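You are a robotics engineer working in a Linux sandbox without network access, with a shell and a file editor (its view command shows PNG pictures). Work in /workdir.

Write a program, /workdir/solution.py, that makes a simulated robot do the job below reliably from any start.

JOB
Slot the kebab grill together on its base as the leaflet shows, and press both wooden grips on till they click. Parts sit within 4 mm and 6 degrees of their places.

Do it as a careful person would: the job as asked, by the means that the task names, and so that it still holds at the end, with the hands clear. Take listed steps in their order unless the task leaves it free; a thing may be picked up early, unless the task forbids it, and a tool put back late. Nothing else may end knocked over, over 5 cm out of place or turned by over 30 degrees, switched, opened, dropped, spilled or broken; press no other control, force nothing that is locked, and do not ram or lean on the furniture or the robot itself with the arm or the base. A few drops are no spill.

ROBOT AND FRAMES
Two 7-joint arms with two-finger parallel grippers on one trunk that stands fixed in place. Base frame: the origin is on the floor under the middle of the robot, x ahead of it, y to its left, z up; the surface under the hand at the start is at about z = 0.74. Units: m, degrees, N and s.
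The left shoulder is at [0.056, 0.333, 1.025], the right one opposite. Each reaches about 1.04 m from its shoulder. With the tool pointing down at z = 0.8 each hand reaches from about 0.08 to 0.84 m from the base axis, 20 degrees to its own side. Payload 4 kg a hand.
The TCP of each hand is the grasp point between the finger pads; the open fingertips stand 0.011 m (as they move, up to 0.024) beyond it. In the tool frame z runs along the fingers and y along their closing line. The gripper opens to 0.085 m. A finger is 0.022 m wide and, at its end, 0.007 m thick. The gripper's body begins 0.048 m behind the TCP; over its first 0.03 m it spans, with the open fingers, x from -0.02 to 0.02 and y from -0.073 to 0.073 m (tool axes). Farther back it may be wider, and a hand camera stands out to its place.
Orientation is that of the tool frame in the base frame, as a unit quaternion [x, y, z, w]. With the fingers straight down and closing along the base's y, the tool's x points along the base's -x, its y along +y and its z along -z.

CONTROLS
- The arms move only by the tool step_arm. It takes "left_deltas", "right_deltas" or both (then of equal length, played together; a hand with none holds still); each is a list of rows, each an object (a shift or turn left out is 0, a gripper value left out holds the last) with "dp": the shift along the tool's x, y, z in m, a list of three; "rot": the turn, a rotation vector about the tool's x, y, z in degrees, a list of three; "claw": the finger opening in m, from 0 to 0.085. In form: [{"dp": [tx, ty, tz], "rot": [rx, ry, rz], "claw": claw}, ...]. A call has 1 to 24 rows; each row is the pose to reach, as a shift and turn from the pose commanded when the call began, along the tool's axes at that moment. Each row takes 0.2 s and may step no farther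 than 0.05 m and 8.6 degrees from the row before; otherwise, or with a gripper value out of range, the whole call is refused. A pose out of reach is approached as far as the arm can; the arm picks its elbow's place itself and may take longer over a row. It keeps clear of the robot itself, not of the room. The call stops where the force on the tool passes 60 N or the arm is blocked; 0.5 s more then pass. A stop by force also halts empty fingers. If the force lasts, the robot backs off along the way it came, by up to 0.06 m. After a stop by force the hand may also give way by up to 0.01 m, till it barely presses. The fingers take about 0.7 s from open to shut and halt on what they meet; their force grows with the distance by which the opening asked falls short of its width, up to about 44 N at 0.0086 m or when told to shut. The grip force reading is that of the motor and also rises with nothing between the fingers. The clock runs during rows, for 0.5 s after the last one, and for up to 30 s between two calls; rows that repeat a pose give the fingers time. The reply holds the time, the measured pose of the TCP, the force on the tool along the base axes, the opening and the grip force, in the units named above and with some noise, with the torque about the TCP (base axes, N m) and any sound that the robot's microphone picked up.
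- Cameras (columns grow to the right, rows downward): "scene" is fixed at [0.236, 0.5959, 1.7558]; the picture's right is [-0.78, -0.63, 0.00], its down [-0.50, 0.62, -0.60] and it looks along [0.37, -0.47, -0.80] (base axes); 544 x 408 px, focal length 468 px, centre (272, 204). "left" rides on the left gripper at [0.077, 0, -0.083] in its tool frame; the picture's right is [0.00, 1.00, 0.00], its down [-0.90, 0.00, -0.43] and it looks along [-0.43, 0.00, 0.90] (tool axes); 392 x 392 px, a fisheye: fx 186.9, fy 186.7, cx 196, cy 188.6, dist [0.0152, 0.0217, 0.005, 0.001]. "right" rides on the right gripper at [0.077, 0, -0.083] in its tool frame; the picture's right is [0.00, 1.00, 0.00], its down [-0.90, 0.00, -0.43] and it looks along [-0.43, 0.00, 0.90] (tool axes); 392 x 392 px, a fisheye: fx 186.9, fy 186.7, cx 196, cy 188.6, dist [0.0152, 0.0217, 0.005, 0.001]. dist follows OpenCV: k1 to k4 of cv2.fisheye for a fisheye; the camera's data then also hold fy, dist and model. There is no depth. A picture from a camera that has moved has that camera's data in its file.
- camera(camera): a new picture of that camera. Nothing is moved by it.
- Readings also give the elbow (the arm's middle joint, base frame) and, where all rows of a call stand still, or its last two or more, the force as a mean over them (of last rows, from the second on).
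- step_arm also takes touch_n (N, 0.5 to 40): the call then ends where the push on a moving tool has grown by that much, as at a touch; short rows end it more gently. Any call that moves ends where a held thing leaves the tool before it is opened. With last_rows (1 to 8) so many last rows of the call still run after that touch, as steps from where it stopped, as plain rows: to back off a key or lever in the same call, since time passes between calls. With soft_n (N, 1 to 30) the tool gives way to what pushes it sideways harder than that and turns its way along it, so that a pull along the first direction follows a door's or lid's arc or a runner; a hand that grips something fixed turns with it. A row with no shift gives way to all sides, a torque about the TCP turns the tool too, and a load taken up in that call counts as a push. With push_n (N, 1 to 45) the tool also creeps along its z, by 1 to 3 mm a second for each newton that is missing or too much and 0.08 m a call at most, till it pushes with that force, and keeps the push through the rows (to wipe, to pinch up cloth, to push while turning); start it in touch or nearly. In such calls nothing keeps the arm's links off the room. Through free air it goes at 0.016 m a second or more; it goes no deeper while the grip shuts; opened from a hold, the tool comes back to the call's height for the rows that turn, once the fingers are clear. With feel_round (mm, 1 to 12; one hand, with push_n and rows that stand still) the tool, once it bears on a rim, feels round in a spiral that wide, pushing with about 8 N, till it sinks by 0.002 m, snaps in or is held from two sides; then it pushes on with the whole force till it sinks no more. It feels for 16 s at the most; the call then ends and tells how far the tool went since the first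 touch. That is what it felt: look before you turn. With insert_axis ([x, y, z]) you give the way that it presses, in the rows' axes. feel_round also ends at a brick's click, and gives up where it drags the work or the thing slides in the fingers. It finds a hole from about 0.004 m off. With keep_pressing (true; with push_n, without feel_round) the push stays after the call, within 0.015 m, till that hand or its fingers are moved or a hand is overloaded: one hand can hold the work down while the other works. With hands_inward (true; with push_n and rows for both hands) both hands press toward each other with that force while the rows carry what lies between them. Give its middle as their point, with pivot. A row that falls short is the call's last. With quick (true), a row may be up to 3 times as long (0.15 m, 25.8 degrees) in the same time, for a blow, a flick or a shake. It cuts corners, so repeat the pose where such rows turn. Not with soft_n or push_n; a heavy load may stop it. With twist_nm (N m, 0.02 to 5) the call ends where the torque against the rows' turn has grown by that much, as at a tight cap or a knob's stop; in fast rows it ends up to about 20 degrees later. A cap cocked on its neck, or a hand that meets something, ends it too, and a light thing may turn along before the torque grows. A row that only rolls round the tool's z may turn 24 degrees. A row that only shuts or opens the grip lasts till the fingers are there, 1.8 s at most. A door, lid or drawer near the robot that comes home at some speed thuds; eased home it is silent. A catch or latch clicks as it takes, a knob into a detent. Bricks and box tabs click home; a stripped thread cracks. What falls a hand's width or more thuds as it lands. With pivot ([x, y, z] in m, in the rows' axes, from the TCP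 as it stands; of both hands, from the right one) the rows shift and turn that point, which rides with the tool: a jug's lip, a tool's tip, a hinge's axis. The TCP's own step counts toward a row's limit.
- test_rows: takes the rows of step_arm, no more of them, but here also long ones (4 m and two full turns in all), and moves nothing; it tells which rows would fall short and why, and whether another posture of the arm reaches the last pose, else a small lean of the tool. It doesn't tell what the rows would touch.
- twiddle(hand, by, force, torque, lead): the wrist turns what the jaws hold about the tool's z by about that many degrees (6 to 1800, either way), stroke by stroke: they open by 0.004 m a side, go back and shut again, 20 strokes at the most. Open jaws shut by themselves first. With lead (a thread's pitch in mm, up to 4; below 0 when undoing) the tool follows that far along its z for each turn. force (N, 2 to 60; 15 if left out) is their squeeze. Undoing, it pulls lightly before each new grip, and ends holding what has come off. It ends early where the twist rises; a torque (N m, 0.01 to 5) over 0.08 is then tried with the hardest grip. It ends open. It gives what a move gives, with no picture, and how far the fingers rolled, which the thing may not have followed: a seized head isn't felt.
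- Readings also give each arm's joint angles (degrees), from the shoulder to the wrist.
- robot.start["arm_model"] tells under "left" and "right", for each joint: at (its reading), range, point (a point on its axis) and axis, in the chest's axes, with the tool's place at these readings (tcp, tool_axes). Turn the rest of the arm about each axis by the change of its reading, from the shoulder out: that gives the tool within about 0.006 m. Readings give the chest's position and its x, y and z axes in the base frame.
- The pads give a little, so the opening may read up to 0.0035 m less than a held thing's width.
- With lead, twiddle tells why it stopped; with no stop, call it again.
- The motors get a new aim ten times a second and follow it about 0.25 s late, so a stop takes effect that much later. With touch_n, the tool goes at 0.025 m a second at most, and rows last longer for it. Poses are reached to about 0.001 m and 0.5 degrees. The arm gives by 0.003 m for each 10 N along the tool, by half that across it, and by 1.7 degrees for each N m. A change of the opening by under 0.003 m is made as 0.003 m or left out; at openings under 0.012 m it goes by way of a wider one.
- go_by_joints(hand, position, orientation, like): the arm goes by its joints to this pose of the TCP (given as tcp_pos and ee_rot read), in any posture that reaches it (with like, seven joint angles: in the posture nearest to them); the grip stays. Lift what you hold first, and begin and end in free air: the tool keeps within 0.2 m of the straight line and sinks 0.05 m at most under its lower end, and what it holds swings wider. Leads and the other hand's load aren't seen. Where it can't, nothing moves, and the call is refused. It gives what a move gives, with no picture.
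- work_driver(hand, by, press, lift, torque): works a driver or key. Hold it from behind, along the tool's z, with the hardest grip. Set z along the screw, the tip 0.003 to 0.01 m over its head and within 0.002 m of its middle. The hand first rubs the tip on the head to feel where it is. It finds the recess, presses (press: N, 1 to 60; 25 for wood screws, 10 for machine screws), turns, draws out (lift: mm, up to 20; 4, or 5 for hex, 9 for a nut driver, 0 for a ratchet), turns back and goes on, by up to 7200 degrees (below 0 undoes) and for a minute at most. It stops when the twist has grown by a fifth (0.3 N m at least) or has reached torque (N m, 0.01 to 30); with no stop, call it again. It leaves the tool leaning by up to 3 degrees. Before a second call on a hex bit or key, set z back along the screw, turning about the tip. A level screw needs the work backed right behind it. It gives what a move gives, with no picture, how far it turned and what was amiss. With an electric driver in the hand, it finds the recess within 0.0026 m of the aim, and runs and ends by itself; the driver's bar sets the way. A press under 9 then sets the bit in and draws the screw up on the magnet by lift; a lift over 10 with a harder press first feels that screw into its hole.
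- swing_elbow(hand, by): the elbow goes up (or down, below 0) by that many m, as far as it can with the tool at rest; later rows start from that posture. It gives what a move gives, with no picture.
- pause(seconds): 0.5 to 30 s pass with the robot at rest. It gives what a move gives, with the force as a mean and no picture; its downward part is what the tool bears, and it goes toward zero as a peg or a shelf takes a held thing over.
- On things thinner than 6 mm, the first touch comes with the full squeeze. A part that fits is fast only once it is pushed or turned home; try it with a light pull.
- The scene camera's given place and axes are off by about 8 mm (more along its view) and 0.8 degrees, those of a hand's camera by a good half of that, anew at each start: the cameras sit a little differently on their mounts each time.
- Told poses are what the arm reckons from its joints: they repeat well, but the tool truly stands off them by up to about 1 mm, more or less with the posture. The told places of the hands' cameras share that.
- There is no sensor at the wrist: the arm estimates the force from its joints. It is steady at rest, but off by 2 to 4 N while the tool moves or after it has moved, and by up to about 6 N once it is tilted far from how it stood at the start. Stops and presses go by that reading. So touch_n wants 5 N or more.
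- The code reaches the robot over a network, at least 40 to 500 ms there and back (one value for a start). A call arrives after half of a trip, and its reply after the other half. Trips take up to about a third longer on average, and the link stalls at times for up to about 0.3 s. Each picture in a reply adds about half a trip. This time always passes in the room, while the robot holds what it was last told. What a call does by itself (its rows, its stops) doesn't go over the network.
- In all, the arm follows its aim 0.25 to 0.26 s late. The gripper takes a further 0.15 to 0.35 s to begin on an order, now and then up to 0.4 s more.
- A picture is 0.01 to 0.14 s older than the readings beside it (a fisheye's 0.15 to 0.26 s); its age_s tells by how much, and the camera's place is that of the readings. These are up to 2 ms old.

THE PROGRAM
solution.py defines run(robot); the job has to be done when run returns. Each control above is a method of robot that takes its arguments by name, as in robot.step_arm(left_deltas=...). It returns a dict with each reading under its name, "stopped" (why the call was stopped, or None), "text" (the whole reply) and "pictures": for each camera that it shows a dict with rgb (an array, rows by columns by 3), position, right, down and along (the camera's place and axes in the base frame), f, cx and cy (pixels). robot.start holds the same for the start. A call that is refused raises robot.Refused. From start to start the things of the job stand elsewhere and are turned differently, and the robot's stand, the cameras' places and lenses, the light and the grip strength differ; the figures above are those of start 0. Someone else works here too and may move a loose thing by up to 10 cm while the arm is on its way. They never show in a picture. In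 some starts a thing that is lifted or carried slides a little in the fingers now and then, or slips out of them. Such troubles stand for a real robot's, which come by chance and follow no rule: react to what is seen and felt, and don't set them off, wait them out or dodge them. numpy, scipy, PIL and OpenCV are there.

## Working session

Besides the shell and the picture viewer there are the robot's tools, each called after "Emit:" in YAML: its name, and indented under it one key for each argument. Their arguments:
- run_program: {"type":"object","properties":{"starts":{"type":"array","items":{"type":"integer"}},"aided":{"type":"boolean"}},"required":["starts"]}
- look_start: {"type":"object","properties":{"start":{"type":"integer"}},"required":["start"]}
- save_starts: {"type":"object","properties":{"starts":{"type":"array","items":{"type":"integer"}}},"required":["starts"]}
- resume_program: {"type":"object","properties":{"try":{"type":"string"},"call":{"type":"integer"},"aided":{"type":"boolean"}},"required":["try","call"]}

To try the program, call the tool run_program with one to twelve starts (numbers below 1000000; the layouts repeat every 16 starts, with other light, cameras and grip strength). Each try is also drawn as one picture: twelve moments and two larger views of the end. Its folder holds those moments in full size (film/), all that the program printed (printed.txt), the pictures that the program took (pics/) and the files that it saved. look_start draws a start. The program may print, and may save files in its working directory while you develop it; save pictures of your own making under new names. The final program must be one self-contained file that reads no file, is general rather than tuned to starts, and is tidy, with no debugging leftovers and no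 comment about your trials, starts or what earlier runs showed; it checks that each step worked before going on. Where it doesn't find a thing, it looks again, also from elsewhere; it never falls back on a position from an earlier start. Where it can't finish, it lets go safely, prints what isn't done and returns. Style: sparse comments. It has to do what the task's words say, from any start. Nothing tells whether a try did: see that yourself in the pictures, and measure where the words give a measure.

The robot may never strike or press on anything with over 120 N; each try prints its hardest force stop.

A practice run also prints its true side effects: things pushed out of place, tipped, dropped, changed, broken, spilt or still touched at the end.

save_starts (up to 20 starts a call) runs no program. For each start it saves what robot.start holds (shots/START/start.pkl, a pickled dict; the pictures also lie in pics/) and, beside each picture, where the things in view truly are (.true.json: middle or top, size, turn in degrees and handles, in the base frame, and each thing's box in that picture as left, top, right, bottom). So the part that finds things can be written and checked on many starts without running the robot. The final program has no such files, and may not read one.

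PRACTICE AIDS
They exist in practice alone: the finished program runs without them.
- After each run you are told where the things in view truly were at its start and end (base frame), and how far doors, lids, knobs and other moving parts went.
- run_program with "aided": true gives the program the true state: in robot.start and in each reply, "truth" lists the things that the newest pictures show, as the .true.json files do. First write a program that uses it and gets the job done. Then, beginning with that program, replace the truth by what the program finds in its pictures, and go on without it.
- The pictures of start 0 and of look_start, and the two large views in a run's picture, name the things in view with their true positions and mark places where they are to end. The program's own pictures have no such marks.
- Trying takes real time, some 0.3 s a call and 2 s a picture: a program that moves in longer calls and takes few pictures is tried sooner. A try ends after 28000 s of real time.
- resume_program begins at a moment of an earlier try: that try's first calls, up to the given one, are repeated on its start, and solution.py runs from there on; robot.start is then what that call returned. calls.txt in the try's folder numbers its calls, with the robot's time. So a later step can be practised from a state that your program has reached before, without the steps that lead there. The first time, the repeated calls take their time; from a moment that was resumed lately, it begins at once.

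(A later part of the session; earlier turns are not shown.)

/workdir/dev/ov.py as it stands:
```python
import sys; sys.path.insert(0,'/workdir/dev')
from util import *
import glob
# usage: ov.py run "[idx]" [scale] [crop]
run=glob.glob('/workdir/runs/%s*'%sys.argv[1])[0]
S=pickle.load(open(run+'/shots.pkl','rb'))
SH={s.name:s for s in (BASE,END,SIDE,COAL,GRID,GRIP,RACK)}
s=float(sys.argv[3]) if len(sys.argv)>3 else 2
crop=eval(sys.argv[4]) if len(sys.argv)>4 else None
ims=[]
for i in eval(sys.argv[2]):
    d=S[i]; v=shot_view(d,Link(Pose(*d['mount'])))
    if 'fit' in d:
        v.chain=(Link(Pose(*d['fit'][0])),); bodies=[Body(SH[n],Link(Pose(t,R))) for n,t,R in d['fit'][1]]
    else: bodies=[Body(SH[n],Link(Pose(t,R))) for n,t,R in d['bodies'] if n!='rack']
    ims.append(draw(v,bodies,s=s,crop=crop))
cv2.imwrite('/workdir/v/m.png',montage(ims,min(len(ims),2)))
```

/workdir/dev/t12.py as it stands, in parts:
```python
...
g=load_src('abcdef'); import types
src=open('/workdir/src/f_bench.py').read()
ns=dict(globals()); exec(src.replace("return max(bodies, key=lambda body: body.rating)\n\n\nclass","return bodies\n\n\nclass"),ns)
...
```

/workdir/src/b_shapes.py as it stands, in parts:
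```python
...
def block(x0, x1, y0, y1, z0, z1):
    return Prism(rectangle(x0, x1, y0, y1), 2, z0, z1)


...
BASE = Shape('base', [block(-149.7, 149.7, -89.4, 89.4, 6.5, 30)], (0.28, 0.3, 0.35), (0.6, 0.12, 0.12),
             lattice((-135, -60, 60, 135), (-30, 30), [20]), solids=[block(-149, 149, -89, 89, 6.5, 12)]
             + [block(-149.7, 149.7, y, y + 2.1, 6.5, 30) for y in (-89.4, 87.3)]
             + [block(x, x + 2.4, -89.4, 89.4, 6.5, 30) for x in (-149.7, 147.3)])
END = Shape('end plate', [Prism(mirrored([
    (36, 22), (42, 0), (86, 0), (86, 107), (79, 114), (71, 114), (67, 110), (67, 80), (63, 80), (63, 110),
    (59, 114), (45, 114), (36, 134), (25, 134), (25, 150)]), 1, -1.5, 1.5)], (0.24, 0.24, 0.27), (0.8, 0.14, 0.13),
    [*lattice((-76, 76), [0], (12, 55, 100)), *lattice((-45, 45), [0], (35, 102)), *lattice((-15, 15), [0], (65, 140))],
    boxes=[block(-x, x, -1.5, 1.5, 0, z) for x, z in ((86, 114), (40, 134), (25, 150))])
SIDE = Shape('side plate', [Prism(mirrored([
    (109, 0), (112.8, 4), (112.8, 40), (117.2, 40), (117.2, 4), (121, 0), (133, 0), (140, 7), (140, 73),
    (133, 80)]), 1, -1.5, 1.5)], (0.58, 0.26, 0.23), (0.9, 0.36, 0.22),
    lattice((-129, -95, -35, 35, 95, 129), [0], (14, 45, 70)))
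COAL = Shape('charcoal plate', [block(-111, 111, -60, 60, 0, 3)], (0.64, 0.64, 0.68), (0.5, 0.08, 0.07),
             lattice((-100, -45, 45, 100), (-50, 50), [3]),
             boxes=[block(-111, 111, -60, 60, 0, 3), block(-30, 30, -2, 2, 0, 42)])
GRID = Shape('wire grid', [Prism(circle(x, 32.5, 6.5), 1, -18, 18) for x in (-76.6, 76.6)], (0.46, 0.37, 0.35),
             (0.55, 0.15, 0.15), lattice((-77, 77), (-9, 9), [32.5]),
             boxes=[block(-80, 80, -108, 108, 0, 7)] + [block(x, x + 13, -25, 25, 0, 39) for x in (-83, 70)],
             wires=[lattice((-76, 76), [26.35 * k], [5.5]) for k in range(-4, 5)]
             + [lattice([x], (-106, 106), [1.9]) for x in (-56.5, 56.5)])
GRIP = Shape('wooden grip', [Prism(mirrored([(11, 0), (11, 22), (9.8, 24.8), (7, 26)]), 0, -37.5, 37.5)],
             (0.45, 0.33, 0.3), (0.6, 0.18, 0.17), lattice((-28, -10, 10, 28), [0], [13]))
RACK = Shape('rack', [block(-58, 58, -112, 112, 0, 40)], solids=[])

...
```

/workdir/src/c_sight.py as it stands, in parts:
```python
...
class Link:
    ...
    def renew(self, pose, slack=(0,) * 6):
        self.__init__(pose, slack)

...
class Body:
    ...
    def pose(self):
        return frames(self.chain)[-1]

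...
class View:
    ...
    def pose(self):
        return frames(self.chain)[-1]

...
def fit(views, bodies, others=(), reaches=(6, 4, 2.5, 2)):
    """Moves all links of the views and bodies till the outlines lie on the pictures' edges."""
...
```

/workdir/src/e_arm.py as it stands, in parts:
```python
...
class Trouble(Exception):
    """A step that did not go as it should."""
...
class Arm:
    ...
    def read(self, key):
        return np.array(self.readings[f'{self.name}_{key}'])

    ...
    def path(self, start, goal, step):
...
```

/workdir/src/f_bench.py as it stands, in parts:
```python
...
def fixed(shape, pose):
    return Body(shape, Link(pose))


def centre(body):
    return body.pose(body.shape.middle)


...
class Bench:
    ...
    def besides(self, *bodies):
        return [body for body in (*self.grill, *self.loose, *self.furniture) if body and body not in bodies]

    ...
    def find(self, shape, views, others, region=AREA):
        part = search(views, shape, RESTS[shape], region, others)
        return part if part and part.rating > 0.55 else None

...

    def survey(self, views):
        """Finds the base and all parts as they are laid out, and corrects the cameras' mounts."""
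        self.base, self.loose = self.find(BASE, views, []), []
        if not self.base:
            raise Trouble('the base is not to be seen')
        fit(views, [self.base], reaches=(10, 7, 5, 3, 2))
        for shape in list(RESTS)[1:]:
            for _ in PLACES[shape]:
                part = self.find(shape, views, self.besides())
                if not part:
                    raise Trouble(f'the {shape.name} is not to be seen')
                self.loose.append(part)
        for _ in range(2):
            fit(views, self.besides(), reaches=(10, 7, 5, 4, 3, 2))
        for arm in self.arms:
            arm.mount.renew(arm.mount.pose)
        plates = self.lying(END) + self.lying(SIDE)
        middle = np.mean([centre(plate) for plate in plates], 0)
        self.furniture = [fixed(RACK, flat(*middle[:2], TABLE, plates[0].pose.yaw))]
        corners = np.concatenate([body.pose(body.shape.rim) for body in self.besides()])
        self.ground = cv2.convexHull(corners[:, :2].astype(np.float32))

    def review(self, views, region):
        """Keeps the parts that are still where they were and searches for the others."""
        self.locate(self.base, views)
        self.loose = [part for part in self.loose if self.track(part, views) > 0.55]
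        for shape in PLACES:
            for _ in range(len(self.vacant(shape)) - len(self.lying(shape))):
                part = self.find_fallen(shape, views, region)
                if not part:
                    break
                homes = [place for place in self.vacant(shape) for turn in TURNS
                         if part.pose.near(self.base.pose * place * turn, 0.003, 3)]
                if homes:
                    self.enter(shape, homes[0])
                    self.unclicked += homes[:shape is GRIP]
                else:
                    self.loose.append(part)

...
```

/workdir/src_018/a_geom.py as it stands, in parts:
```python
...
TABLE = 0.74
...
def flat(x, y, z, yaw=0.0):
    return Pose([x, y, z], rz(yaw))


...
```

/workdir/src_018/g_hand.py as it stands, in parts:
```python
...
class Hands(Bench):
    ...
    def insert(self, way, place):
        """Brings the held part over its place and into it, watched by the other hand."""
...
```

View /workdir/v/m.png

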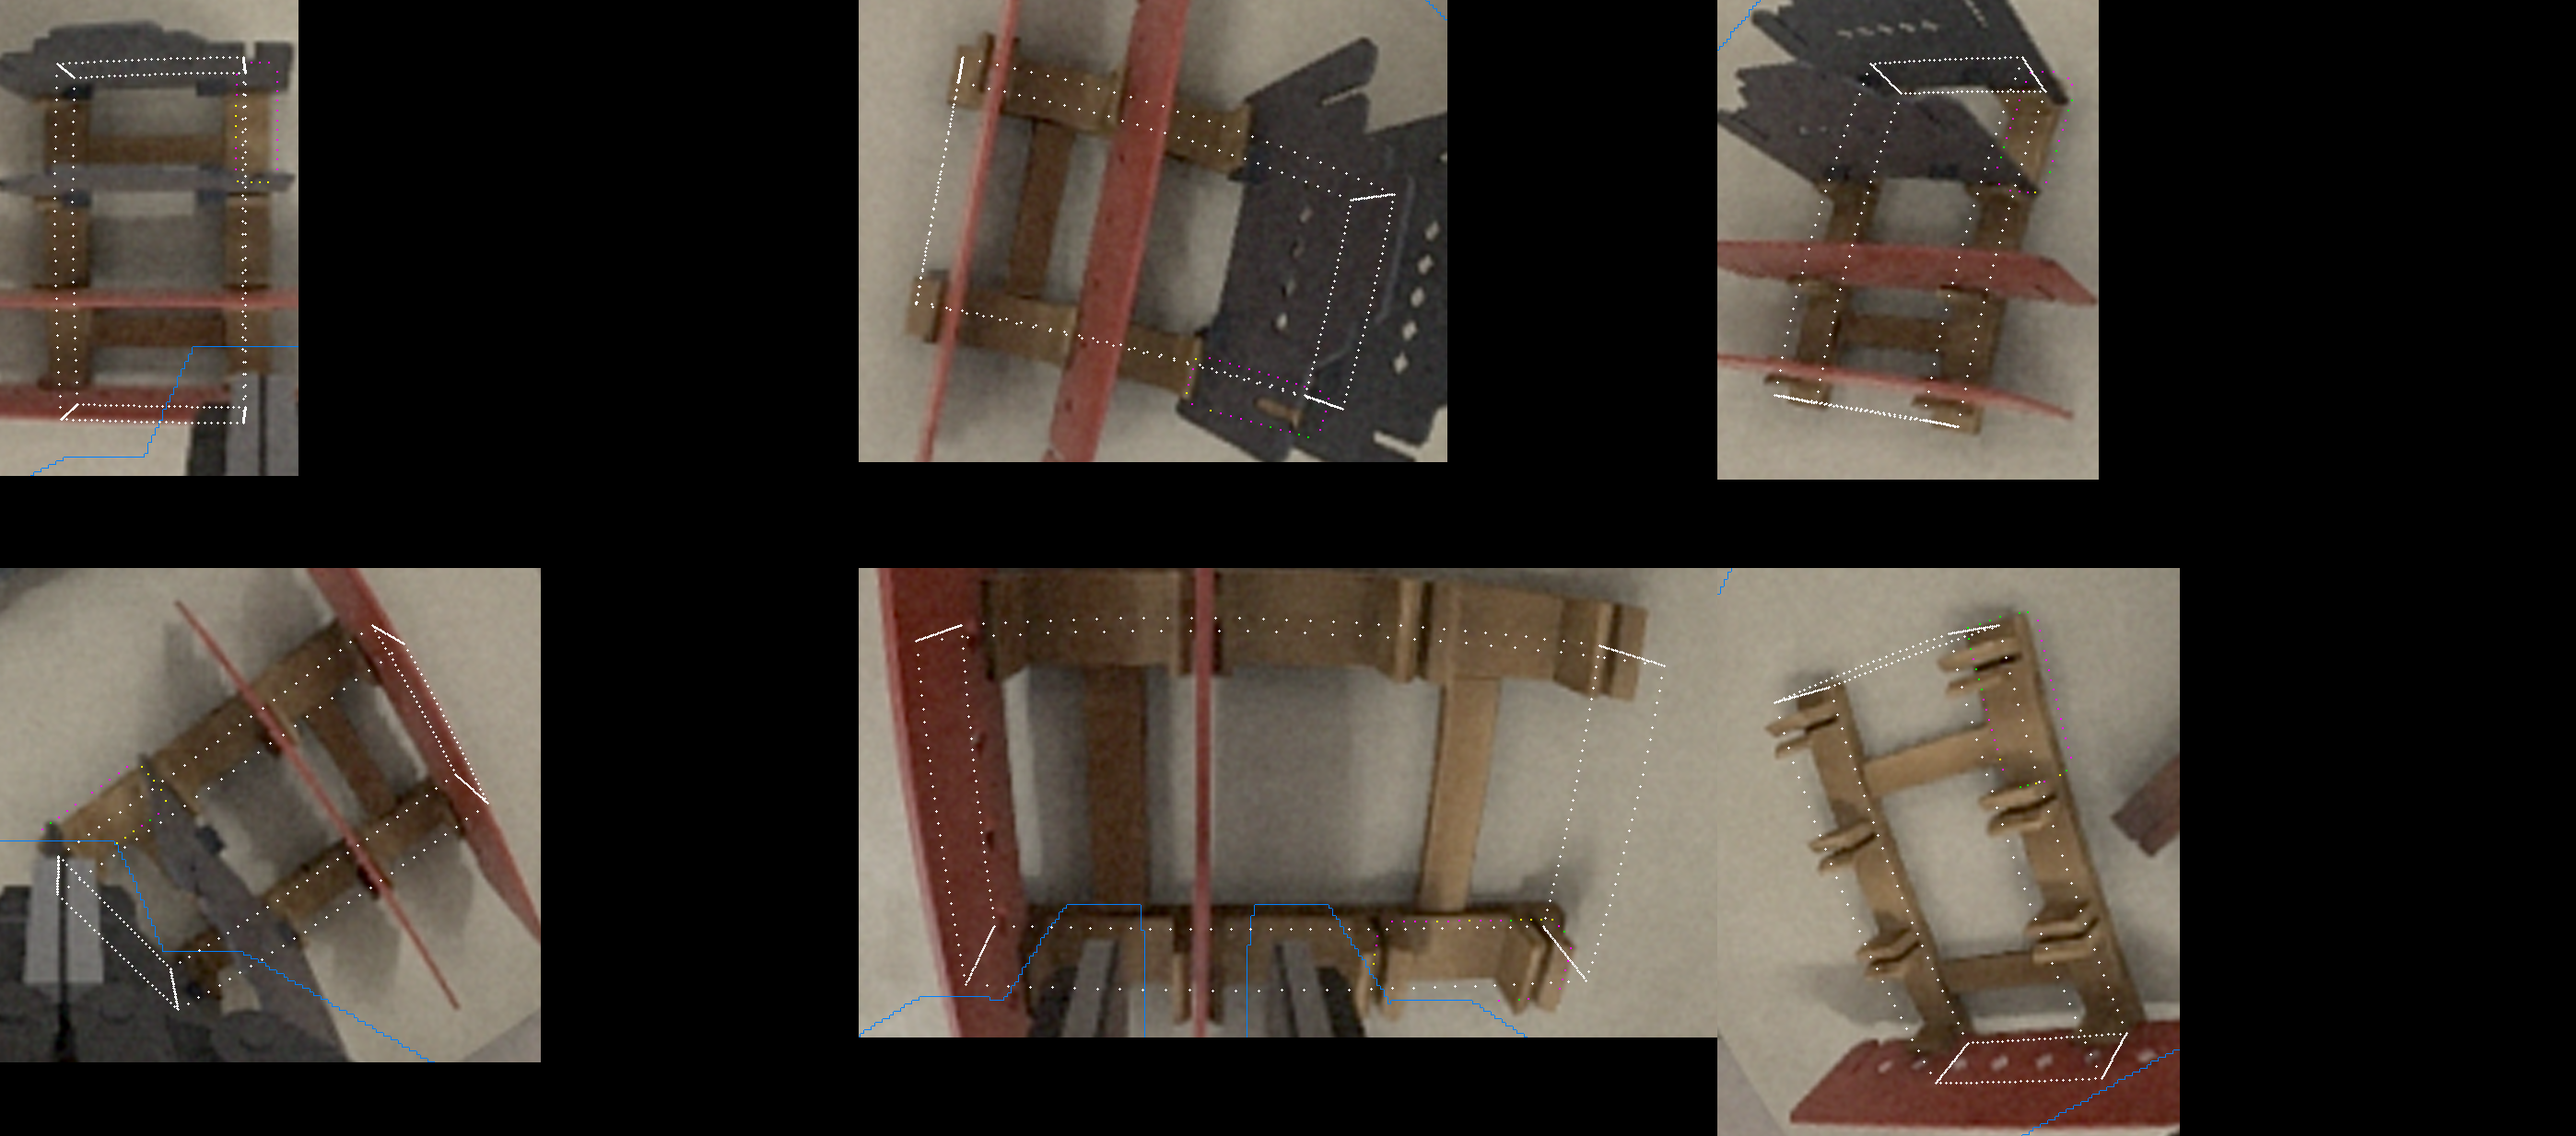

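```bash
cd /workdir && cat > dev/ed.py <<'E'
def sub(p,*pairs):
    p='/workdir/'+p; s=open(p).read()
    for a,b in pairs:
        assert s.count(a)==1,(p,a,s.count(a))
        s=s.replace(a,b)
    open(p,'w').write(s)
def between(p,a,b,new):
    p='/workdir/'+p; s=open(p).read(); i=s.index(a); j=s.index(b,i) if b else len(s)
    open(p,'w').write(s[:i]+new+s[j:])
E
python3 - <<'E'
import sys; sys.path.insert(0,'dev')
from ed import *
sub('src/b_shapes.py',("block(-58, 58, -112, 112, 0, 40)","block(-76, 76, -112, 112, 0, 36)"))
between('src/f_bench.py','    def survey(self','    def review(','''    def gather(self, views, *shapes):
        for shape in shapes:
            part = self.find(shape, views, self.besides())
            if not part:
                raise Trouble(f'the {shape.name} is not to be seen')
            self.loose.append(part)

    def survey(self, views):
        """Finds the base and all parts as they are laid out, and corrects the cameras' mounts."""
        self.base, self.loose, self.furniture = self.find(BASE, views, []), [], []
        if not self.base:
            raise Trouble('the base is not to be seen')
        fit(views, [self.base], reaches=(10, 7, 5, 3, 2))
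        self.gather(views, SIDE, SIDE, END, END)
        middle = np.mean([centre(plate) for plate in self.loose], 0)
        self.furniture = [fixed(RACK, flat(*middle[:2], TABLE, self.loose[0].pose.yaw))]
        self.gather(views, GRID, COAL, GRIP, GRIP)
        for _ in range(2):
            fit(views, [self.base, *self.loose], reaches=(10, 7, 5, 4, 3, 2))
        for arm in self.arms:
            arm.mount.renew(arm.mount.pose)
        corners = np.concatenate([body.pose(body.shape.rim) for body in self.besides()])
        self.ground = cv2.convexHull(corners[:, :2].astype(np.float32))

''')
E
export OMP_NUM_THREADS=1 P=1; (python3 dev/t18.py '018_start1*' f > v/a.txt &  python3 dev/t18.py '018_start[23]*' f > v/b.txt; wait); cat v/a.txt v/b.txt; cat dev/slid.py; python3 dev/slid.py 017;  python3 dev/slid.py 018
```

```text
018_start10 base 0.90/0.95 0.8 | side 0.83/0.84 1.9 | side 0.85/0.84 1.5 | end  0.83/0.83 1.9 | end  0.72/0.70 1.9 | wire 0.82/0.77 0.9 | char 0.99/0.99 1.1 | wood 0.98/0.98 2.1 | wood 0.96/0.95 0.4
   false: base 0.25 [0.54 0.04] | char 0.69 [0.27 0.43] | side None | end  0.29 [ 0.81 -0.27] | wood 0.45 [0.48 0.44] | wire 0.55 [ 0.63 -0.34]
018_start16 base 0.96/0.95 0.4 | side 0.86/0.86 1.6 | side 0.85/0.85 1.0 | end  0.88/0.88 1.3 | end  0.82/0.82 1.3 | wire 0.86/0.82 1.2 | char 0.99/0.99 1.5 | wood 0.98/0.98 1.3 | wood 0.97/0.98 0.4
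   false: base 0.46 [0.28 0.19] | char 0.56 [ 0.81 -0.15] | side None | end  0.25 [0.26 0.11] | wood 0.52 [0.56 0.42] | wire 0.61 [ 0.78 -0.26]
018_start17 base 0.99/0.99 0.8 | side 0.79/0.78 2.7 | side 0.78/0.77 3.4 | end  0.75/0.75 2.4 | end  0.67/0.65 2.4 | wire 0.77/0.75 0.4 | char 0.98/0.98 0.6 | wood 0.95/0.95 1.1 | wood 0.92/0.91 1.2
   false: base 0.45 [ 0.31 -0.24] | char 0.45 [0.57 0.26] | side None | end  0.52 [ 0.31 -0.59] | wood 0.46 [0.9 0.4] | wire 0.34 [ 0.6  -0.29]
018_start18 base 0.97/0.97 1.2 | side 0.83/0.83 1.2 | side 0.82/0.82 0.7 | end  0.88/0.91 1.2 | end  0.81/0.81 1.1 | wire 0.78/0.81 0.2 | char 0.98/0.98 0.7 | wood 0.98/0.98 1.7 | wood 0.79/0.79 0.4
   false: base 0.55 [0.28 0.1 ] | char 0.60 [0.32 0.36] | side None | end  0.23 [0.26 0.1 ] | wood 0.46 [0.56 0.37] | wire 0.59 [ 0.74 -0.42]
018_start19 base 0.97/0.96 1.8 | side 0.87/0.87 1.6 | side 0.83/0.83 0.9 | end  0.86/0.90 1.5 | end  0.83/0.80 1.2 | wire 0.90/0.87 1.1 | char 0.99/0.99 1.5 | wood 0.98/0.98 1.7 | wood 0.93/0.93 1.1
   false: base 0.52 [0.28 0.1 ] | char 0.57 [0.37 0.41] | side None | end  0.39 [0.63 0.05] | wood 0.37 [0.57 0.37] | wire 0.58 [ 0.75 -0.42]
018_start20 base 0.94/0.95 1.3 | side 0.79/0.79 1.6 | side 0.81/0.80 2.0 | end  0.77/0.74 1.8 | end  0.66/0.64 1.6 | wire 0.76/0.69 0.9 | char 0.99/0.99 0.8 | wood 0.97/0.97 0.7 | wood 0.94/0.94 2.1
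   false: base 0.26 [0.28 0.04] | char 0.46 [ 0.83 -0.11] | side None | end  0.29 [ 0.82 -0.33] | wood 0.47 [0.39 0.16] | wire 0.21 [0.42 0.21]
018_start21 base 0.95/0.99 1.8 | side 0.83/0.82 2.3 | side 0.83/0.80 1.9 | end  0.82/0.83 2.4 | end  0.73/0.72 2.1 | wire 0.84/0.86 0.9 | char 0.99/0.99 0.7 | wood 0.97/0.96 2.2 | wood 0.96/0.96 1.3
   false: base 0.61 [0.58 0.08] | char 0.57 [0.27 0.44] | side None | end  0.26 [0.5  0.15] | wood 0.50 [0.48 0.51] | wire 0.62 [ 0.67 -0.37]
018_start22 base 0.95/0.95 1.8 | side 0.83/0.82 2.8 | side 0.79/0.80 1.9 | end  0.85/0.83 3.0 | end  0.80/0.81 2.7 | wire 0.79/0.76 2.0 | char 0.99/0.99 0.7 | wood 0.98/0.98 1.5 | wood 0.95/0.96 2.8
   false: base 0.57 [0.28 0.14] | char 0.53 [0.37 0.46] | side None | end  0.51 [0.29 0.59] | wood 0.60 [0.59 0.54] | wire 0.55 [ 0.8  -0.16]
018_start25 base 0.99/0.99 0.3 | side 0.81/0.81 1.9 | side 0.79/0.79 2.3 | end  0.79/0.75 2.8 | end  0.75/0.72 3.0 | wire 0.79/0.81 1.2 | char 0.99/0.99 1.1 | wood 0.96/0.95 0.9 | wood 0.95/0.95 1.3
   false: base 0.59 [0.6  0.13] | char 0.50 [0.77 0.15] | side None | end  0.29 [ 0.87 -0.52] | wood 0.55 [0.48 0.54] | wire 0.15 [0.5  0.56]
018_start28 base 0.95/0.94 1.6 | side 0.85/0.84 2.7 | side 0.84/0.84 2.3 | end  0.84/0.86 2.3 | end  0.68/0.72 2.4 | wire 0.79/0.76 0.5 | char 0.99/0.99 0.7 | wood 0.97/0.96 0.1 | wood 0.95/0.95 0.6
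   false: base 0.67 [ 0.6  -0.01] | char 0.60 [0.27 0.41] | side None | end  0.27 [0.26 0.11] | wood 0.39 [0.43 0.37] | wire 0.20 [ 0.88 -0.34]
018_start29 base 0.95/0.96 0.8 | side 0.86/0.86 0.5 | side 0.85/0.85 0.8 | end  0.88/0.89 0.6 | end  0.85/0.83 0.5 | wire 0.83/0.82 1.4 | char 0.99/0.99 1.1 | wood 0.97/0.97 0.5 | wood 0.97/0.98 1.4
   false: base 0.69 [0.72 0.04] | char 0.52 [0.37 0.43] | side None | end  0.26 [0.25 0.1 ] | wood 0.51 [0.56 0.42] | wire 0.59 [ 0.76 -0.3 ]
018_start31 base 0.98/0.97 0.7 | side 0.85/0.84 2.1 | side 0.77/0.70 0.8 | end  0.88/0.89 2.0 | end  0.78/0.79 1.9 | wire 0.81/0.77 1.8 | char 0.99/0.99 2.4 | wood 0.97/0.98 1.9 | wood 0.96/0.96 1.3
   false: base 0.24 [0.3  0.11] | char 0.57 [ 0.92 -0.16] | side None | end  0.27 [ 0.92 -0.28] | wood 0.52 [0.49 0.42] | wire 0.57 [ 0.68 -0.21]
import re,sys,glob,numpy as np
n=0
for f in sorted(glob.glob('/workdir/runs/%s_*/log.txt'%sys.argv[1])):
    first=False
    for l in open(f):
        if '<take' in l: first=True
        if 'gauge #' in l:
            v=[np.array(x.split(),float) for x in re.findall(r'\[([^]]*)\]',l)]; n+=first
            if (first and (np.abs(v[2]).max()>3.5 or np.abs(v[3]).max()>1.5)) or (len(v)>4 and np.abs(v[4][:2]).max()>2.2): print(f.split('/')[-2][4:],re.sub(' +',' ',re.sub(r' base \d.* err',' err',l))[:170].strip())
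            first=False
        if ' steps ' in l and ('~' in l or 'False' in l): print(f.split('/')[-2][4:],re.sub(' +',' ',l)[:300].strip())
print(n,'carries')
start17 176.8 gauge #10 off [ -1.4 0.4 -37.7] [ 0.22 -0.52 -0.08] slid [-1.8 -0.1 0.4] [ 0.1 -0. 0. ] end 0.84/143 err [-2.6 0.5 -0.1] t0/0
start17 246.2 gauge #16 off [ 2.6 1. -41.4] [-0.19 -0.19 0.06] slid [-2.1 -0.1 2.6] [ 0. -0.5 0. ] end 0.81/174 err [-2.8 0.1 2.9] t0/0
start17 265.7 steps True 168.5:-4.1 166.6:-3.6 165.2:-1.5 162.6:-1.9 161.6:-1.6 158.3:-1.3 157.4:-0.5 160.3:-5.2 161.0:-2.1~ 158.9:-2.4 156.5:-2.0 154.8:-1.5 147.3:-1.6 147.0:2.9 seat 142.1 F [2.6 0. 2.9]
start17 452.2 steps True 192.6:-4.5 190.5:-1.8 189.1:-2.2 186.2:-1.3 191.3:-4.8 191.0:-5.9~ 188.3:-5.0 186.7:-4.3 184.6:-3.8 175.8:-4.5 167.9:-3.5 159.9:-2.0 156.6:-2.6 154.8:-2.6 152.9:-2.6 151.0:-1.7 148.9:-1.7 147.6:-1.1 150.6:-5.1 150.7:-4.2~ 148.7:-3.0 147.3:-2.3 145.4:-0.4 148.0:-4.7 149.0:-4.5~ 146.
start18 366.0 gauge #22 off [ -0.7 0.6 -42. ] [0.03 0.38 0.24] slid [ 1.4 -0.7 4.7] [-0.1 0.1 0.1] end 0.75/150 err [-1.6 0.5 4.5] t1/0
start18 400.4 steps False 168.2:-3.1 166.5:-1.7 165.6:1.6 168.3:-3.0 167.8:-2.7~ 166.8:-1.2 166.5:2.7 167.3:-2.7 167.9:-2.5~ 166.5:-1.3 166.1:2.7 169.2:-3.8 168.6:-2.8~ 166.8:-2.2 166.4:2.1 168.1:-3.4 168.7:-2.7~ 166.6:-0.1 166.3:2.8 168.3:-3.2 seat 141.2 F [ 1.8 -0.2 -3.2]
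start18 986.0 steps True 190.0:1.0 188.8:3.0 188.8:4.7 190.0:0.9 189.9:0.7~ 189.0:2.4 189.0:3.9 188.9:7.5 189.0:3.4 188.9:3.5~ 188.8:5.2 188.8:7.1 188.8:3.4 188.9:3.8~ 188.9:5.0 183.8:0.8 182.1:1.4 178.5:1.6 175.1:2.0 174.9:5.8 seat 172.5 F [0.3 3. 5.8]
start19 364.5 steps True 169.3:-5.4 167.9:-4.7 165.3:-3.7 163.9:-3.1 161.6:-2.3 165.0:-5.2 165.7:-3.6~ 163.5:-3.1 162.2:-2.8 159.5:-3.4 157.7:-3.3 155.7:-2.6 148.4:-3.4 147.8:0.0 seat 142.0 F [-1.7 1.5 0. ]
start19 456.3 steps True 191.9:-5.3 189.2:-6.0 187.6:-5.6 186.0:-6.1 183.2:-6.0 174.3:-5.4 166.9:-5.2 158.2:-6.2 155.6:-5.4 153.6:-5.6 151.1:-5.4 150.0:-5.9 147.7:-4.9 147.5:-1.6 149.4:-5.9 149.4:-6.1~ 148.0:-5.3 146.0:-4.4 143.2:-5.4 134.4:-4.7 126.7:-4.3 120.1:-4.5 118.6:-3.6 116.1:-1.7 seat 115.4 F [-1.
start20 254.3 gauge #18 off [ 0.6 -3.4 -41.1] [-0.53 -0.02 -0.12] slid [-0.2 1.9 4.5] [ 0.6 -0.2 0.1] end 0.81/118 err [ 1.7 -2.2 4.1] t0/1
start20 323.0 gauge #24 off [ -0.3 3.7 -81.3] [ 0.35 0.6 -0.26] slid [-0.3 1.4 -3.2] [-0.2 -0.8 0.3] side 0.89/258 err [2.6 1. 1.8] t1/1
start20 327.4 gauge #26 off [ -0.6 1. -85.6] [ 0.42 0.21 -0.22] slid [-0.3 1.7 -3.8] [-0.2 -1. 0.1] side 0.87/258 err [2.5 1.9 1.3] t1/1
start22 273.4 gauge #17 off [ -1.8 0.6 -31. ] [-0.4 1.08 0.05] slid [ 1. -0.3 -5.3] [-0.1 -0.7 -0.2] end 0.86/117 err [1. 0.3 1.2] t1/1
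start22 359.7 gauge #25 off [ -1.8 -0.9 -42.7] [-0.44 -0.49 0.35] slid [-0.9 -0.1 3.8] [ 0. -0. -0.2] end 0.79/165 err [ 0.4 -0.6 2.9] t0/0
start22 604.2 steps True 193.3:-4.2 190.9:-3.6 188.7:-3.4 187.0:-3.2 185.3:-3.4 176.0:-2.1 167.4:-3.2 160.1:-3.5 157.0:-3.6 155.4:-3.3 153.3:-3.0 151.5:-3.1 148.9:-2.6 148.0:-1.1 150.8:-5.2 151.6:-4.7~ 149.5:-3.1 148.6:0.1 150.5:-3.4 150.9:-3.3~ 149.1:-3.1 147.1:-2.5 144.9:-2.8 136.1:-2.7 128.4:-2.3 121.9:
start25 202.5 gauge #13 off [ -1. -0.3 -30.7] [ 0.5 -0.28 -0.21] slid [ 0.9 0.1 -6.9] [ 0.2 -0.2 -0.2] end 0.88/120 err [-1.1 1.2 -0.1] t1/1
start26 168.0 gauge #10 off [ -1.1 1.9 -38.9] [ 0.24 -0.57 -0.02] slid [-2.1 -0.7 0.6] [-0.2 -0.3 0.1] end 0.78/138 err [-2.4 -1.3 0.6] t0/0
start26 328.7 steps True 191.4:-7.0 189.4:-6.0 187.9:-5.3 185.4:-7.7 183.5:-7.4 174.8:-5.6 166.6:-5.9 158.1:-4.2 155.4:-6.3 154.1:-5.6 151.6:-3.8 155.7:-6.7 156.3:-7.7~ 153.5:-5.4 151.9:-7.3 149.5:-7.0 147.7:-6.2 146.1:-5.3 143.9:-5.7 134.9:-5.3 126.8:-6.1 120.3:-7.6 117.5:-7.7 115.8:-5.3 seat 115.1 F [ 1.
start28 455.2 gauge #25 off [ -3.5 -0.6 -80.5] [-0.33 0.81 -0.28] slid [-1.1 0. -5.1] [ 0.1 -0.9 0.1] side 0.96/208 err [-1.5 0.3 0.9] t1/1
start29 265.4 gauge #17 off [ -0.4 0.3 -40.4] [-0.5 -0.51 -0.08] slid [1.6 0.5 4.1] [ 0.1 0.5 -0.1] end 0.90/143 err [-0.9 0.5 3.4] t1/0
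start29 523.0 steps True 193.5:-5.9 191.2:-6.4 189.4:-5.2 187.3:-5.3 185.1:-5.9 176.8:-4.9 168.5:-4.7 160.1:-5.2 157.2:-4.2 155.7:-5.0 153.3:-4.7 151.2:-4.6 149.5:-4.2 148.3:-4.2 147.4:-0.9 149.7:-5.5 149.7:-5.6~ 148.7:-3.5 148.0:-0.4 149.4:-5.7 149.8:-5.8~ 147.7:-5.8 145.5:-5.7 136.3:-5.2 128.7:-4.5 122.4
start31 272.4 gauge #19 off [ 2.6 0.3 -41. ] [-0.08 -0.65 -0. ] slid [-2.3 0.1 5.2] [ 0.1 0.9 -0. ] end 0.78/143 err [0.2 0.7 4.3] t1/1
51 carries
start10 418.5 gauge #34 off [ 2.8 -0.6 -82.6] [-0.75 -0.87 -0.33] slid [-0.9 -0.2 -4.2] [0.8 0.5 0.1] side 0.92/269 err [0.1 0.5 1.4] t0/1
start10 599.5 gauge #50 off [ -8.9 -1.5 -54.4] [-0.21 6.8 0.02] slid [2.7 0.5 9.5] [-0.3 -7.1 -0.1] wire 0.48/21 err [ 5. 1.9 27.2] t13/7
start10 602.2 gauge #52 off [ -1.7 2.8 -46.1] [0.05 1.27 0.45] slid [ 3.3 -2.6 9.2] [-0.1 -8.4 -0.6] wire 0.52/21 err [ 8.2 -1.5 26.2] t20/1
start10 631.5 steps False 206.8:-1.6 204.3:1.5 202.9:1.5 201.3:3.6 207.4:-1.7 208.7:1.3~ 207.9:4.4 206.2:5.2 211.7:-0.3 211.9:-0.8~ 208.8:-1.2 203.9:-1.1 201.5:1.4 200.2:1.8 198.2:2.3 205.3:-2.0 205.7:0.1~ 204.4:1.2 203.1:1.7 201.5:2.9 207.1:-1.4 207.6:-1.2~ 205.9:-0.3 204.5:1.4 202.8:2.4 seat 166.4 F [-4.
start10 633.6 gauge #54 off [ -1.9 1.4 -46.8] [0.18 1.49 0.46] slid [ 3.8 -3.8 10.8] [-0.3 -9.9 -1. ] wire 0.47/15 err [ 9.4 -2.6 28. ] t22/1
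start10 666.0 steps False 207.4:-1.0 204.9:0.2 203.8:2.6 210.0:-2.2 210.5:-0.4~ 209.7:1.4 206.5:4.5 212.3:-1.6 212.8:-1.4~ 209.7:-1.5 205.0:-0.2 203.3:1.0 200.6:1.3 198.9:1.4 197.1:2.2 195.7:3.3 202.6:-1.4 202.6:0.6~ 201.5:1.9 199.7:3.2 206.2:-2.0 206.4:-0.9~ 203.9:-0.8 203.5:0.9 201.6:2.2 199.6:2.9 seat 1
start10 671.2 gauge #56 off [ -1.5 -0.2 -48.3] [ 0.51 1.1 -0.04] slid [ 4.1 -3.5 12.6] [ -0.6 -10.8 -1.1] wire 0.45/16 err [10.6 -1.8 29.5] t23/1
start10 697.2 steps False 206.6:-1.5 204.4:3.3 210.8:-1.7 211.3:-1.6~ 210.7:1.5 206.3:3.8 211.8:-1.6 211.2:-1.5~ 209.3:-1.2 204.3:2.9 211.2:-2.4 211.0:-1.2~ 209.1:0.2 204.6:0.9 202.9:3.4 209.1:-2.7 209.3:-0.9~ 207.2:-0.7 204.4:2.1 seat 166.5 F [-2.7 0.5 2.1]
start10 701.3 gauge #58 off [ -2.2 -0.3 -47.7] [ 0.31 1.22 -0.15] slid [ 4.7 -3. 14.6] [ -0.8 -11.9 -1. ] wire 0.56/14 err [11.3 -1.1 30.9] t23/1
start10 730.2 steps True 206.8:0.7 204.0:1.8 201.5:2.4 200.1:2.5 198.4:3.8 196.2:3.0 194.3:4.3 199.8:0.9 200.9:1.5~ 200.0:5.3 198.2:5.3 203.8:1.0 203.8:-1.2~ 202.5:0.2 200.8:1.7 199.3:2.2 196.9:1.4 195.4:0.8 193.0:2.7 185.4:3.2 178.0:4.1 171.8:3.9 170.4:5.1 seat 166.1 F [-13.5 -0.7 5.1]
start16 638.5 steps True 193.7:-4.6 191.3:-4.5 188.2:-4.4 186.7:-4.3 184.7:-4.0 183.3:-4.6 180.7:-5.2 172.6:-4.0 164.7:-4.1 157.3:-4.4 154.7:-4.5 152.7:-4.2 151.0:-3.7 148.7:-3.6 147.6:-3.0 145.5:-2.0 144.4:-0.4 151.0:-5.7 151.3:-5.2~ 149.0:-3.9 146.7:-3.9 145.5:-2.4 144.4:0.3 150.5:-5.1 150.9:-4.9~ 149.3:
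start16 894.8 gauge #66 off [ -1. -3.3 -116.8] [-1.08 0.31 -0.53] slid [-0.7 -0.3 -4.2] [ 0.6 -0.1 -0. ] char 0.80/234 err [-1.5 -0.3 1.6] t1/1
start17 192.7 gauge #10 off [ 1.1 0.1 -39.8] [ 0. -0.94 -0.17] slid [-2.6 -0.1 1.1] [0.1 0.1 0. ] end 0.82/131 err [-3.1 0.8 0.2] t0/0
start17 277.9 gauge #18 off [ -1.4 0. -44.2] [-0.2 -0.16 0.3 ] slid [-2. 0. 3.8] [ 0.1 0.3 -0. ] end 0.68/167 err [-3.8 0.8 3.8] t1/0
start17 426.8 steps True 196.2:-5.2 193.7:-2.1 191.4:-4.1 188.6:-3.0 187.0:-3.4 185.3:-3.7 183.3:-3.4 175.5:-2.0 167.6:-3.2 158.9:-3.8 157.5:-3.9 155.6:-4.5 153.4:-4.1 151.3:-3.5 149.3:-2.3 147.7:-2.4 146.6:1.3 153.5:-3.8 153.8:-4.0~ 151.3:-2.6 149.5:-2.0 147.3:-1.4 155.4:-5.6 155.3:-5.0~ 153.1:-3.9 151.8:
start17 717.4 gauge #50 off [ 2.4 -4.1 -48.9] [-0.09 -1.43 -0.65] slid [-0.4 2.7 3.3] [-0.1 1.1 0.9] wire 0.29/38 err [ 8.5 8.5 30.9] t22/1
start17 758.2 steps False 201.7:6.9 199.1:7.6 196.7:7.1 195.1:7.0 193.7:8.7 193.4:11.1 197.4:4.4 198.6:6.5~ 197.5:7.4 195.4:9.4 194.9:11.5 199.7:5.2 199.3:3.1~ 197.6:4.7 196.5:5.5 194.0:5.7 192.8:7.8 192.3:9.4 191.0:9.9 189.1:21.5 189.2:8.7 189.3:10.7~ 189.2:13.9 185.2:18.9 185.7:7.2 185.7:6.4~ 185.6:7.9 1
start17 764.9 gauge #52 off [ 0.7 -1. -44.6] [ 0.14 -1.21 -0.82] slid [-1. 5.1 2.5] [-0.2 2.2 1.6] wire 0.32/37 err [ 8. 7.5 26. ] t19/1
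start17 792.2 steps True 200.5:3.9 198.1:5.3 195.9:5.7 193.1:5.7 191.6:6.1 189.5:6.3 187.8:6.8 179.7:5.9 178.8:17.4 179.0:4.3 180.0:6.8~ 179.6:9.1 177.6:19.2 178.0:7.2 177.5:4.5~ 177.5:7.9 176.7:19.7 seat 160.0 F [-16.3 -2.2 19.7]
start18 317.3 gauge #16 off [ -2.3 2.1 -40.8] [-0.25 0.3 0.24] slid [ 4.2 -0.3 1.1] [ 0.1 -0.2 0.2] end 0.67/125 err [-0.8 0.6 1.6] t0/0
start18 663.5 steps True 194.8:-4.1 192.2:-4.8 190.5:-4.2 187.9:-4.1 185.9:-4.4 184.0:-3.8 182.1:-3.6 174.2:-3.4 165.5:-3.5 158.3:-2.4 156.1:-2.6 153.8:-2.2 151.8:-2.9 150.1:-3.2 147.8:-2.7 147.3:-0.7 146.8:1.9 151.5:-5.6 152.6:-5.3~ 149.6:-4.1 147.7:-3.2 145.7:-3.5 143.4:-3.2 141.5:-3.4 133.4:-3.7 125.7:-
start18 845.6 gauge #56 off [ 11.3 -0.3 -33.2] [-0.33 -9.51 -0.02] slid [ -5.3 0.2 -11.2] [0.1 9.3 0.1] wire 0.81/53 err [ 1.8 -0.5 0.5] t9/10
start19 483.0 steps True 194.0:-4.3 191.3:-5.9 189.6:-5.5 186.9:-4.6 185.7:-4.2 183.8:-4.4 181.5:-4.3 173.4:-5.4 165.7:-5.3 157.2:-4.6 155.9:-4.7 153.7:-4.8 151.9:-4.3 150.0:-4.5 148.9:-4.0 147.7:-1.2 147.7:1.8 151.3:-5.1 152.3:-4.6~ 150.5:-5.0 148.4:-5.6 146.4:-5.5 144.4:-5.5 141.9:-4.8 134.0:-4.3 126.5:-
start19 753.9 gauge #55 off [ -6.2 0.5 -49.3] [-0.04 3.61 -0.38] slid [ 1.2 -0.8 3.1] [ 0.1 -3.4 0.2] wire 0.32/30 err [ 5.8 1.4 21.5] t13/4
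start19 759.0 gauge #57 off [ -5.1 0.9 -51.8] [-0.17 3.82 0.19] slid [ 2.4 -1.5 9.4] [ 0.1 -7.3 0.1] wire 0.29/24 err [ 8.2 0.6 26.9] t17/4
start19 764.0 gauge #59 off [ -8.8 -0. -55.1] [-0.38 6.4 -0.01] slid [ 3.8 -2. 18.4] [ 0.2 -13.6 0.1] wire 0.27/18 err [10.3 0.3 35.4] t21/6
start19 769.2 gauge #61 off [ 0.6 -0.5 -42.8] [-0.01 -0.83 0.22] slid [ 4.2 -1.1 16.6] [ 0.1 -12.9 0.1] wire 0.22/28 err [13.6 1.4 31. ] t26/1
start19 796.3 steps True 207.1:-0.2 203.4:-0.2 202.3:0.9 200.6:0.9 198.1:2.2 196.8:2.6 194.5:2.4 187.2:3.4 193.0:-0.8 194.0:2.8~ 193.4:2.6 185.8:5.9 192.1:2.9 191.0:0.2~ 189.6:1.2 182.1:3.2 174.1:1.5 172.0:2.6 170.0:3.1 168.1:2.2 168.0:4.4 seat 165.8 F [-14.6 -2.1 4.4]
start20 189.8 gauge #10 off [ 5.4 1.2 -44.3] [-0. 0.45 -0.27] slid [-0.3 1.4 6. ] [0.4 0.1 0.1] end 0.74/113 err [ 1.4 -1.5 5.2] t1/0
start20 223.3 steps True 171.8:-7.1 168.2:-4.5 166.8:-3.5 174.5:-4.8 174.7:-4.9~ 173.4:-5.3 168.5:-6.0 166.5:-5.3 164.4:-6.2 163.1:-5.2 160.1:-6.5 159.0:-4.7 156.3:-4.6 155.1:-3.6 152.3:-2.8 160.5:-5.9 160.5:-5.3~ 159.4:-3.7 156.8:-4.8 155.0:-5.0 152.3:-4.3 147.9:-4.8 147.1:-1.3 seat 141.3 F [-1.2 -0.2 -1.
start20 379.2 gauge #28 off [ -4.6 3.9 -89.1] [0.14 0.81 0.12] slid [0.4 1.7 2.6] [-0.1 -0.3 0.3] side 0.89/245 err [2.4 1.4 3.6] t1/1
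start20 422.9 steps True 194.6:-5.6 192.0:-6.5 189.8:-5.3 187.9:-6.4 186.1:-6.0 184.0:-6.1 181.4:-6.6 174.0:-5.2 166.0:-5.8 157.8:-5.3 156.1:-3.9 153.7:-4.9 152.1:-4.0 150.1:-4.1 148.9:-2.1 148.1:-0.5 153.7:-6.7 154.0:-6.7~ 151.9:-5.7 150.2:-6.5 149.4:-2.8 147.8:-1.2 154.2:-6.2 153.5:-6.6~ 151.9:-6.8 149.7
start20 482.0 gauge #36 off [ -0.1 -1.1 -90.6] [ 0.04 -0.12 -0.72] slid [-0.6 1.2 3.7] [-0.4 0.2 0.4] side 0.80/251 err [2.2 1.6 3.3] t0/0
start20 576.9 gauge #44 off [ -3. -0.1 -119.1] [-0.11 2.87 -0.21] slid [-1.8 0.1 -1.4] [ 0.1 -3.3 -0.1] char 0.34/233 err [-4.6 0.8 23.5] t5/3
start20 581.6 gauge #46 off [ -7.4 -6.8 -123.8] [-1.98 3.23 -0.56] slid [-2.4 1.2 2.9] [ 1.9 -6.7 0.4] char 0.47/258 err [-5.1 1.3 27.9] t4/4
start20 586.3 gauge #48 off [ -10.8 -4. -126.1] [-2.2 4.21 -0.26] slid [-1.1 2.1 9. ] [ 4. -10.9 0.7] char 0.43/274 err [-4.7 2.2 35.2] t7/5
start20 590.1 gauge #50 off [ -10.4 -2.5 -125.1] [-0.25 3.5 -0.28] slid [ 1.7 1.1 14.1] [ 4.4 -14.4 0.7] char 0.46/277 err [-2.2 3. 40.5] t12/4
start20 594.9 gauge #52 off [ -5.1 -1.6 -121.7] [-1.27 0.73 0.53] slid [ 4.2 0.7 16. ] [ 5.3 -14.9 0.7] char 0.49/276 err [-0.4 2.8 42.3] t15/1
start20 641.1 steps True 189.4:-3.4 186.4:-4.1 183.8:-5.4 182.9:-4.2 179.8:-6.2 178.7:-4.9 176.4:-5.1 168.2:-6.0 160.2:-5.8 157.4:-4.7 154.9:-3.1 153.2:-2.8 150.2:-6.1 149.0:-5.0 146.5:-5.0 138.6:-6.2 131.7:-3.5 123.2:-4.3 115.2:-3.0 107.1:-2.2 99.2:-3.1 95.8:3.8 98.5:-5.1 98.6:-5.1~ 98.5:-1.9 95.9:7.8 96.
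start21 366.8 steps True 201.5:-4.3 199.0:-4.0 196.3:-3.9 194.7:-4.0 192.7:-4.2 191.1:-4.5 189.1:-4.0 180.4:-2.9 172.9:-3.3 164.4:-2.7 162.9:-3.1 160.9:-3.2 159.1:-2.7 156.7:-2.7 155.6:-1.6 154.3:1.1 160.7:-5.1 161.3:-5.3~ 158.5:-4.2 156.9:-3.8 154.8:-4.2 152.8:-4.3 150.6:-3.9 148.8:-4.0 141.0:-3.6 133.0:-
start21 740.2 gauge #60 off [ 14.5 3. -58.8] [ -0.24 -10.15 0.39] slid [-3.3 -1.5 14.8] [ 0.2 10.3 0.1] wire 0.42/8 err [ 6.2 1.3 34.1] t14/10
start21 744.6 gauge #62 off [ -1.5 -1.9 -42.2] [0.42 1.82 0.19] slid [-3.8 0.4 10.8] [-0.3 8.7 0.1] wire 0.29/24 err [12.4 -1.6 29.2] t25/2
start21 773.7 steps False 205.6:-3.4 203.1:-1.2 201.9:1.0 208.6:-3.8 208.7:-3.8~ 206.9:-2.8 203.3:-0.6 201.3:0.2 208.6:-3.9 208.7:-2.1~ 208.2:-0.1 204.9:1.8 210.5:-3.7 210.8:-3.1~ 208.0:-2.2 203.3:0.1 201.4:0.1 200.5:0.7 206.7:-3.4 206.4:-2.9~ 204.5:-2.0 203.0:-0.8 201.3:1.2 seat 165.4 F [-4.2 -1.5 1.2]
start21 776.7 gauge #64 off [ 8.5 -0.6 -53.5] [ 0.02 -5.96 -0.13] slid [-5.3 1.5 18.8] [-0.4 14.5 0.2] wire 0.54/9 err [12. -1.9 36.7] t23/6
start21 781.0 gauge #66 off [ -0.3 0.2 -44.1] [-0.25 1.02 -0.31] slid [-5.5 1.4 18. ] [-0.3 13.8 0.2] wire 0.27/18 err [13.9 -2.5 31. ] t27/1
start21 801.4 steps True 205.6:1.1 202.8:1.8 201.3:2.7 199.2:3.7 197.6:3.9 195.6:2.9 194.5:4.5 186.6:5.3 192.5:-0.3 192.8:-1.1~ 191.9:0.8 184.3:2.0 176.5:3.5 173.4:2.7 171.3:2.7 168.7:2.7 167.4:2.6 seat 165.7 F [-13.1 -4.4 2.6]
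start22 406.9 gauge #26 off [ -3. -3.3 -83.6] [-1.53 0.58 -0.33] slid [-0.4 0.4 -4.2] [ 0.6 -0.5 -0. ] side 0.94/228 err [1.9 1.4 2.7] t1/2
start22 1065.1 gauge #70 off [ 11.8 0.7 -33.1] [ -0.05 -10.69 -0.3 ] slid [ -6. -1.6 -11.5] [ 0.2 10.8 0.3] wire 0.84/59 err [ 1.4 -1. 1.8] t10/11
start25 225.3 gauge #13 off [ 0. -0.2 -32.9] [ 0.03 -0.57 0.14] slid [-0.6 0. -6.7] [ 0.2 -0. -0.1] end 0.87/115 err [-1.6 0.7 -0.2] t0/0
start25 228.9 gauge #15 off [ -1. -0.8 -39.9] [-0.19 -0.49 0.16] slid [-2.1 0.1 -7.8] [ 0.2 -0.2 -0.1] end 0.83/127 err [-2.4 1.1 -0.3] t0/1
start25 428.0 steps True 195.9:-5.1 193.1:-4.2 191.0:-4.1 188.8:-4.0 186.7:-3.6 184.2:-3.2 182.8:-3.3 173.9:-3.9 166.5:-3.1 158.3:-3.5 156.7:-3.4 154.9:-3.4 152.4:-3.1 150.4:-3.3 148.8:-3.1 147.8:-0.8 155.2:-5.7 154.6:-5.2~ 152.6:-3.7 150.8:-3.0 148.4:-2.9 146.7:-3.1 144.7:-3.0 143.1:-2.9 134.7:-2.3 126.5:
start25 492.8 gauge #39 off [ 0.5 1.6 -69.1] [ 0.25 -0.24 0.02] slid [ -1.5 -0.3 -18. ] [ 0. 0.4 -0.1] side 0.96/246 err [0.7 0.4 0.5] t0/0
start25 689.3 gauge #57 off [ 2. -0.4 -43.9] [ 0.01 -1.76 -0.13] slid [-0.8 -0.3 -2.2] [-0.1 1.4 -0.1] wire 0.34/46 err [ 3.6 0.2 14.1] t12/2
start28 909.2 gauge #56 off [ 5. 1.3 -38.6] [ 0.57 -5.28 -0.04] slid [-2.3 -0.2 -6.6] [-0.3 5. 0. ] wire 0.24/45 err [-0.4 -2.7 7.1] t11/5
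start29 711.3 gauge #57 off [ -2. -1.6 -47.6] [ 0.38 2.18 -0.24] slid [1.1 1.8 1. ] [-0.1 -1.9 0.4] wire 0.17/44 err [-0.4 5.5 19.6] t13/2
start29 715.8 gauge #59 off [ -3.9 0.8 -49.3] [-0.44 3.5 0.11] slid [2.3 1.2 5.3] [ 0.1 -5.6 0.7] wire 0.25/36 err [ 0.6 5.7 24.1] t15/4
start29 720.6 gauge #61 off [ -9.7 0.3 -54.1] [-0.04 7.17 -0.17] slid [ 3.7 0.4 16.3] [ 0.1 -12.9 0.5] wire 0.27/26 err [ 1.6 7.2 33.5] t19/7
start29 725.3 gauge #63 off [ -2.6 0.5 -50. ] [ 0.25 2.54 -0.17] slid [ 3.6 0.6 20.9] [ 0. -15.6 0.5] wire 0.22/28 err [ 1.2 11.7 36.8] t26/3
start29 729.8 gauge #65 off [ -3.3 -1.2 -48.2] [-0.27 2.05 -0.46] slid [ 4.3 1.1 23.5] [ 0.1 -17.3 0.7] wire 0.28/25 err [ 1.3 11.4 35.9] t25/2
start29 1066.9 steps True 175.7:3.1 175.5:4.9 175.5:6.8 175.3:8.8 175.2:10.9 175.1:12.8~ 174.1:13.6~ 174.1:8.8
start31 396.5 steps True 174.6:-4.3 171.8:-3.4 169.2:-1.4 168.0:-0.6 176.0:-4.4 175.4:-3.6~ 173.9:-3.5 171.3:-2.8 169.9:-1.6 167.8:-3.6 165.8:-1.6 163.7:-4.0 162.1:-3.3 160.0:-3.7 158.3:-2.5 155.6:-2.2 150.9:-2.5 148.8:-1.7 147.0:-1.3 146.2:2.3 seat 145.2 F [-0.7 3.2 2.3]
start31 734.5 gauge #57 off [ -0.7 1.3 -47.3] [-0.45 1.72 0.46] slid [ 0.6 -1.2 1.7] [ 0.2 -1.5 0. ] wire 0.22/51 err [ 2.3 5.8 22.7] t14/2
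start31 969.1 steps True 175.1:6.5 175.1:9.2 175.0:11.9 174.7:14.6 173.9:16.4~ 173.9:9.7
start31 1121.3 gauge #85 off [ 1.2 0.9 -30.7] [0.28 0.03 0.53] slid [-2.1 0.6 3.6] [-0. 0. -0.3] wood 0.56/48 err [0.8 0.8 4.5] t0/0
start31 1142.6 steps True 176.7:6.6 176.5:8.4 176.4:10.5 175.7:11.2~ 175.6:8.0
82 carries
```

```bash
cd /workdir && OMP_NUM_THREADS=1 python3 dev/ov.py 018_start17 "[18,19]" 3
```

```text
(no output)
```

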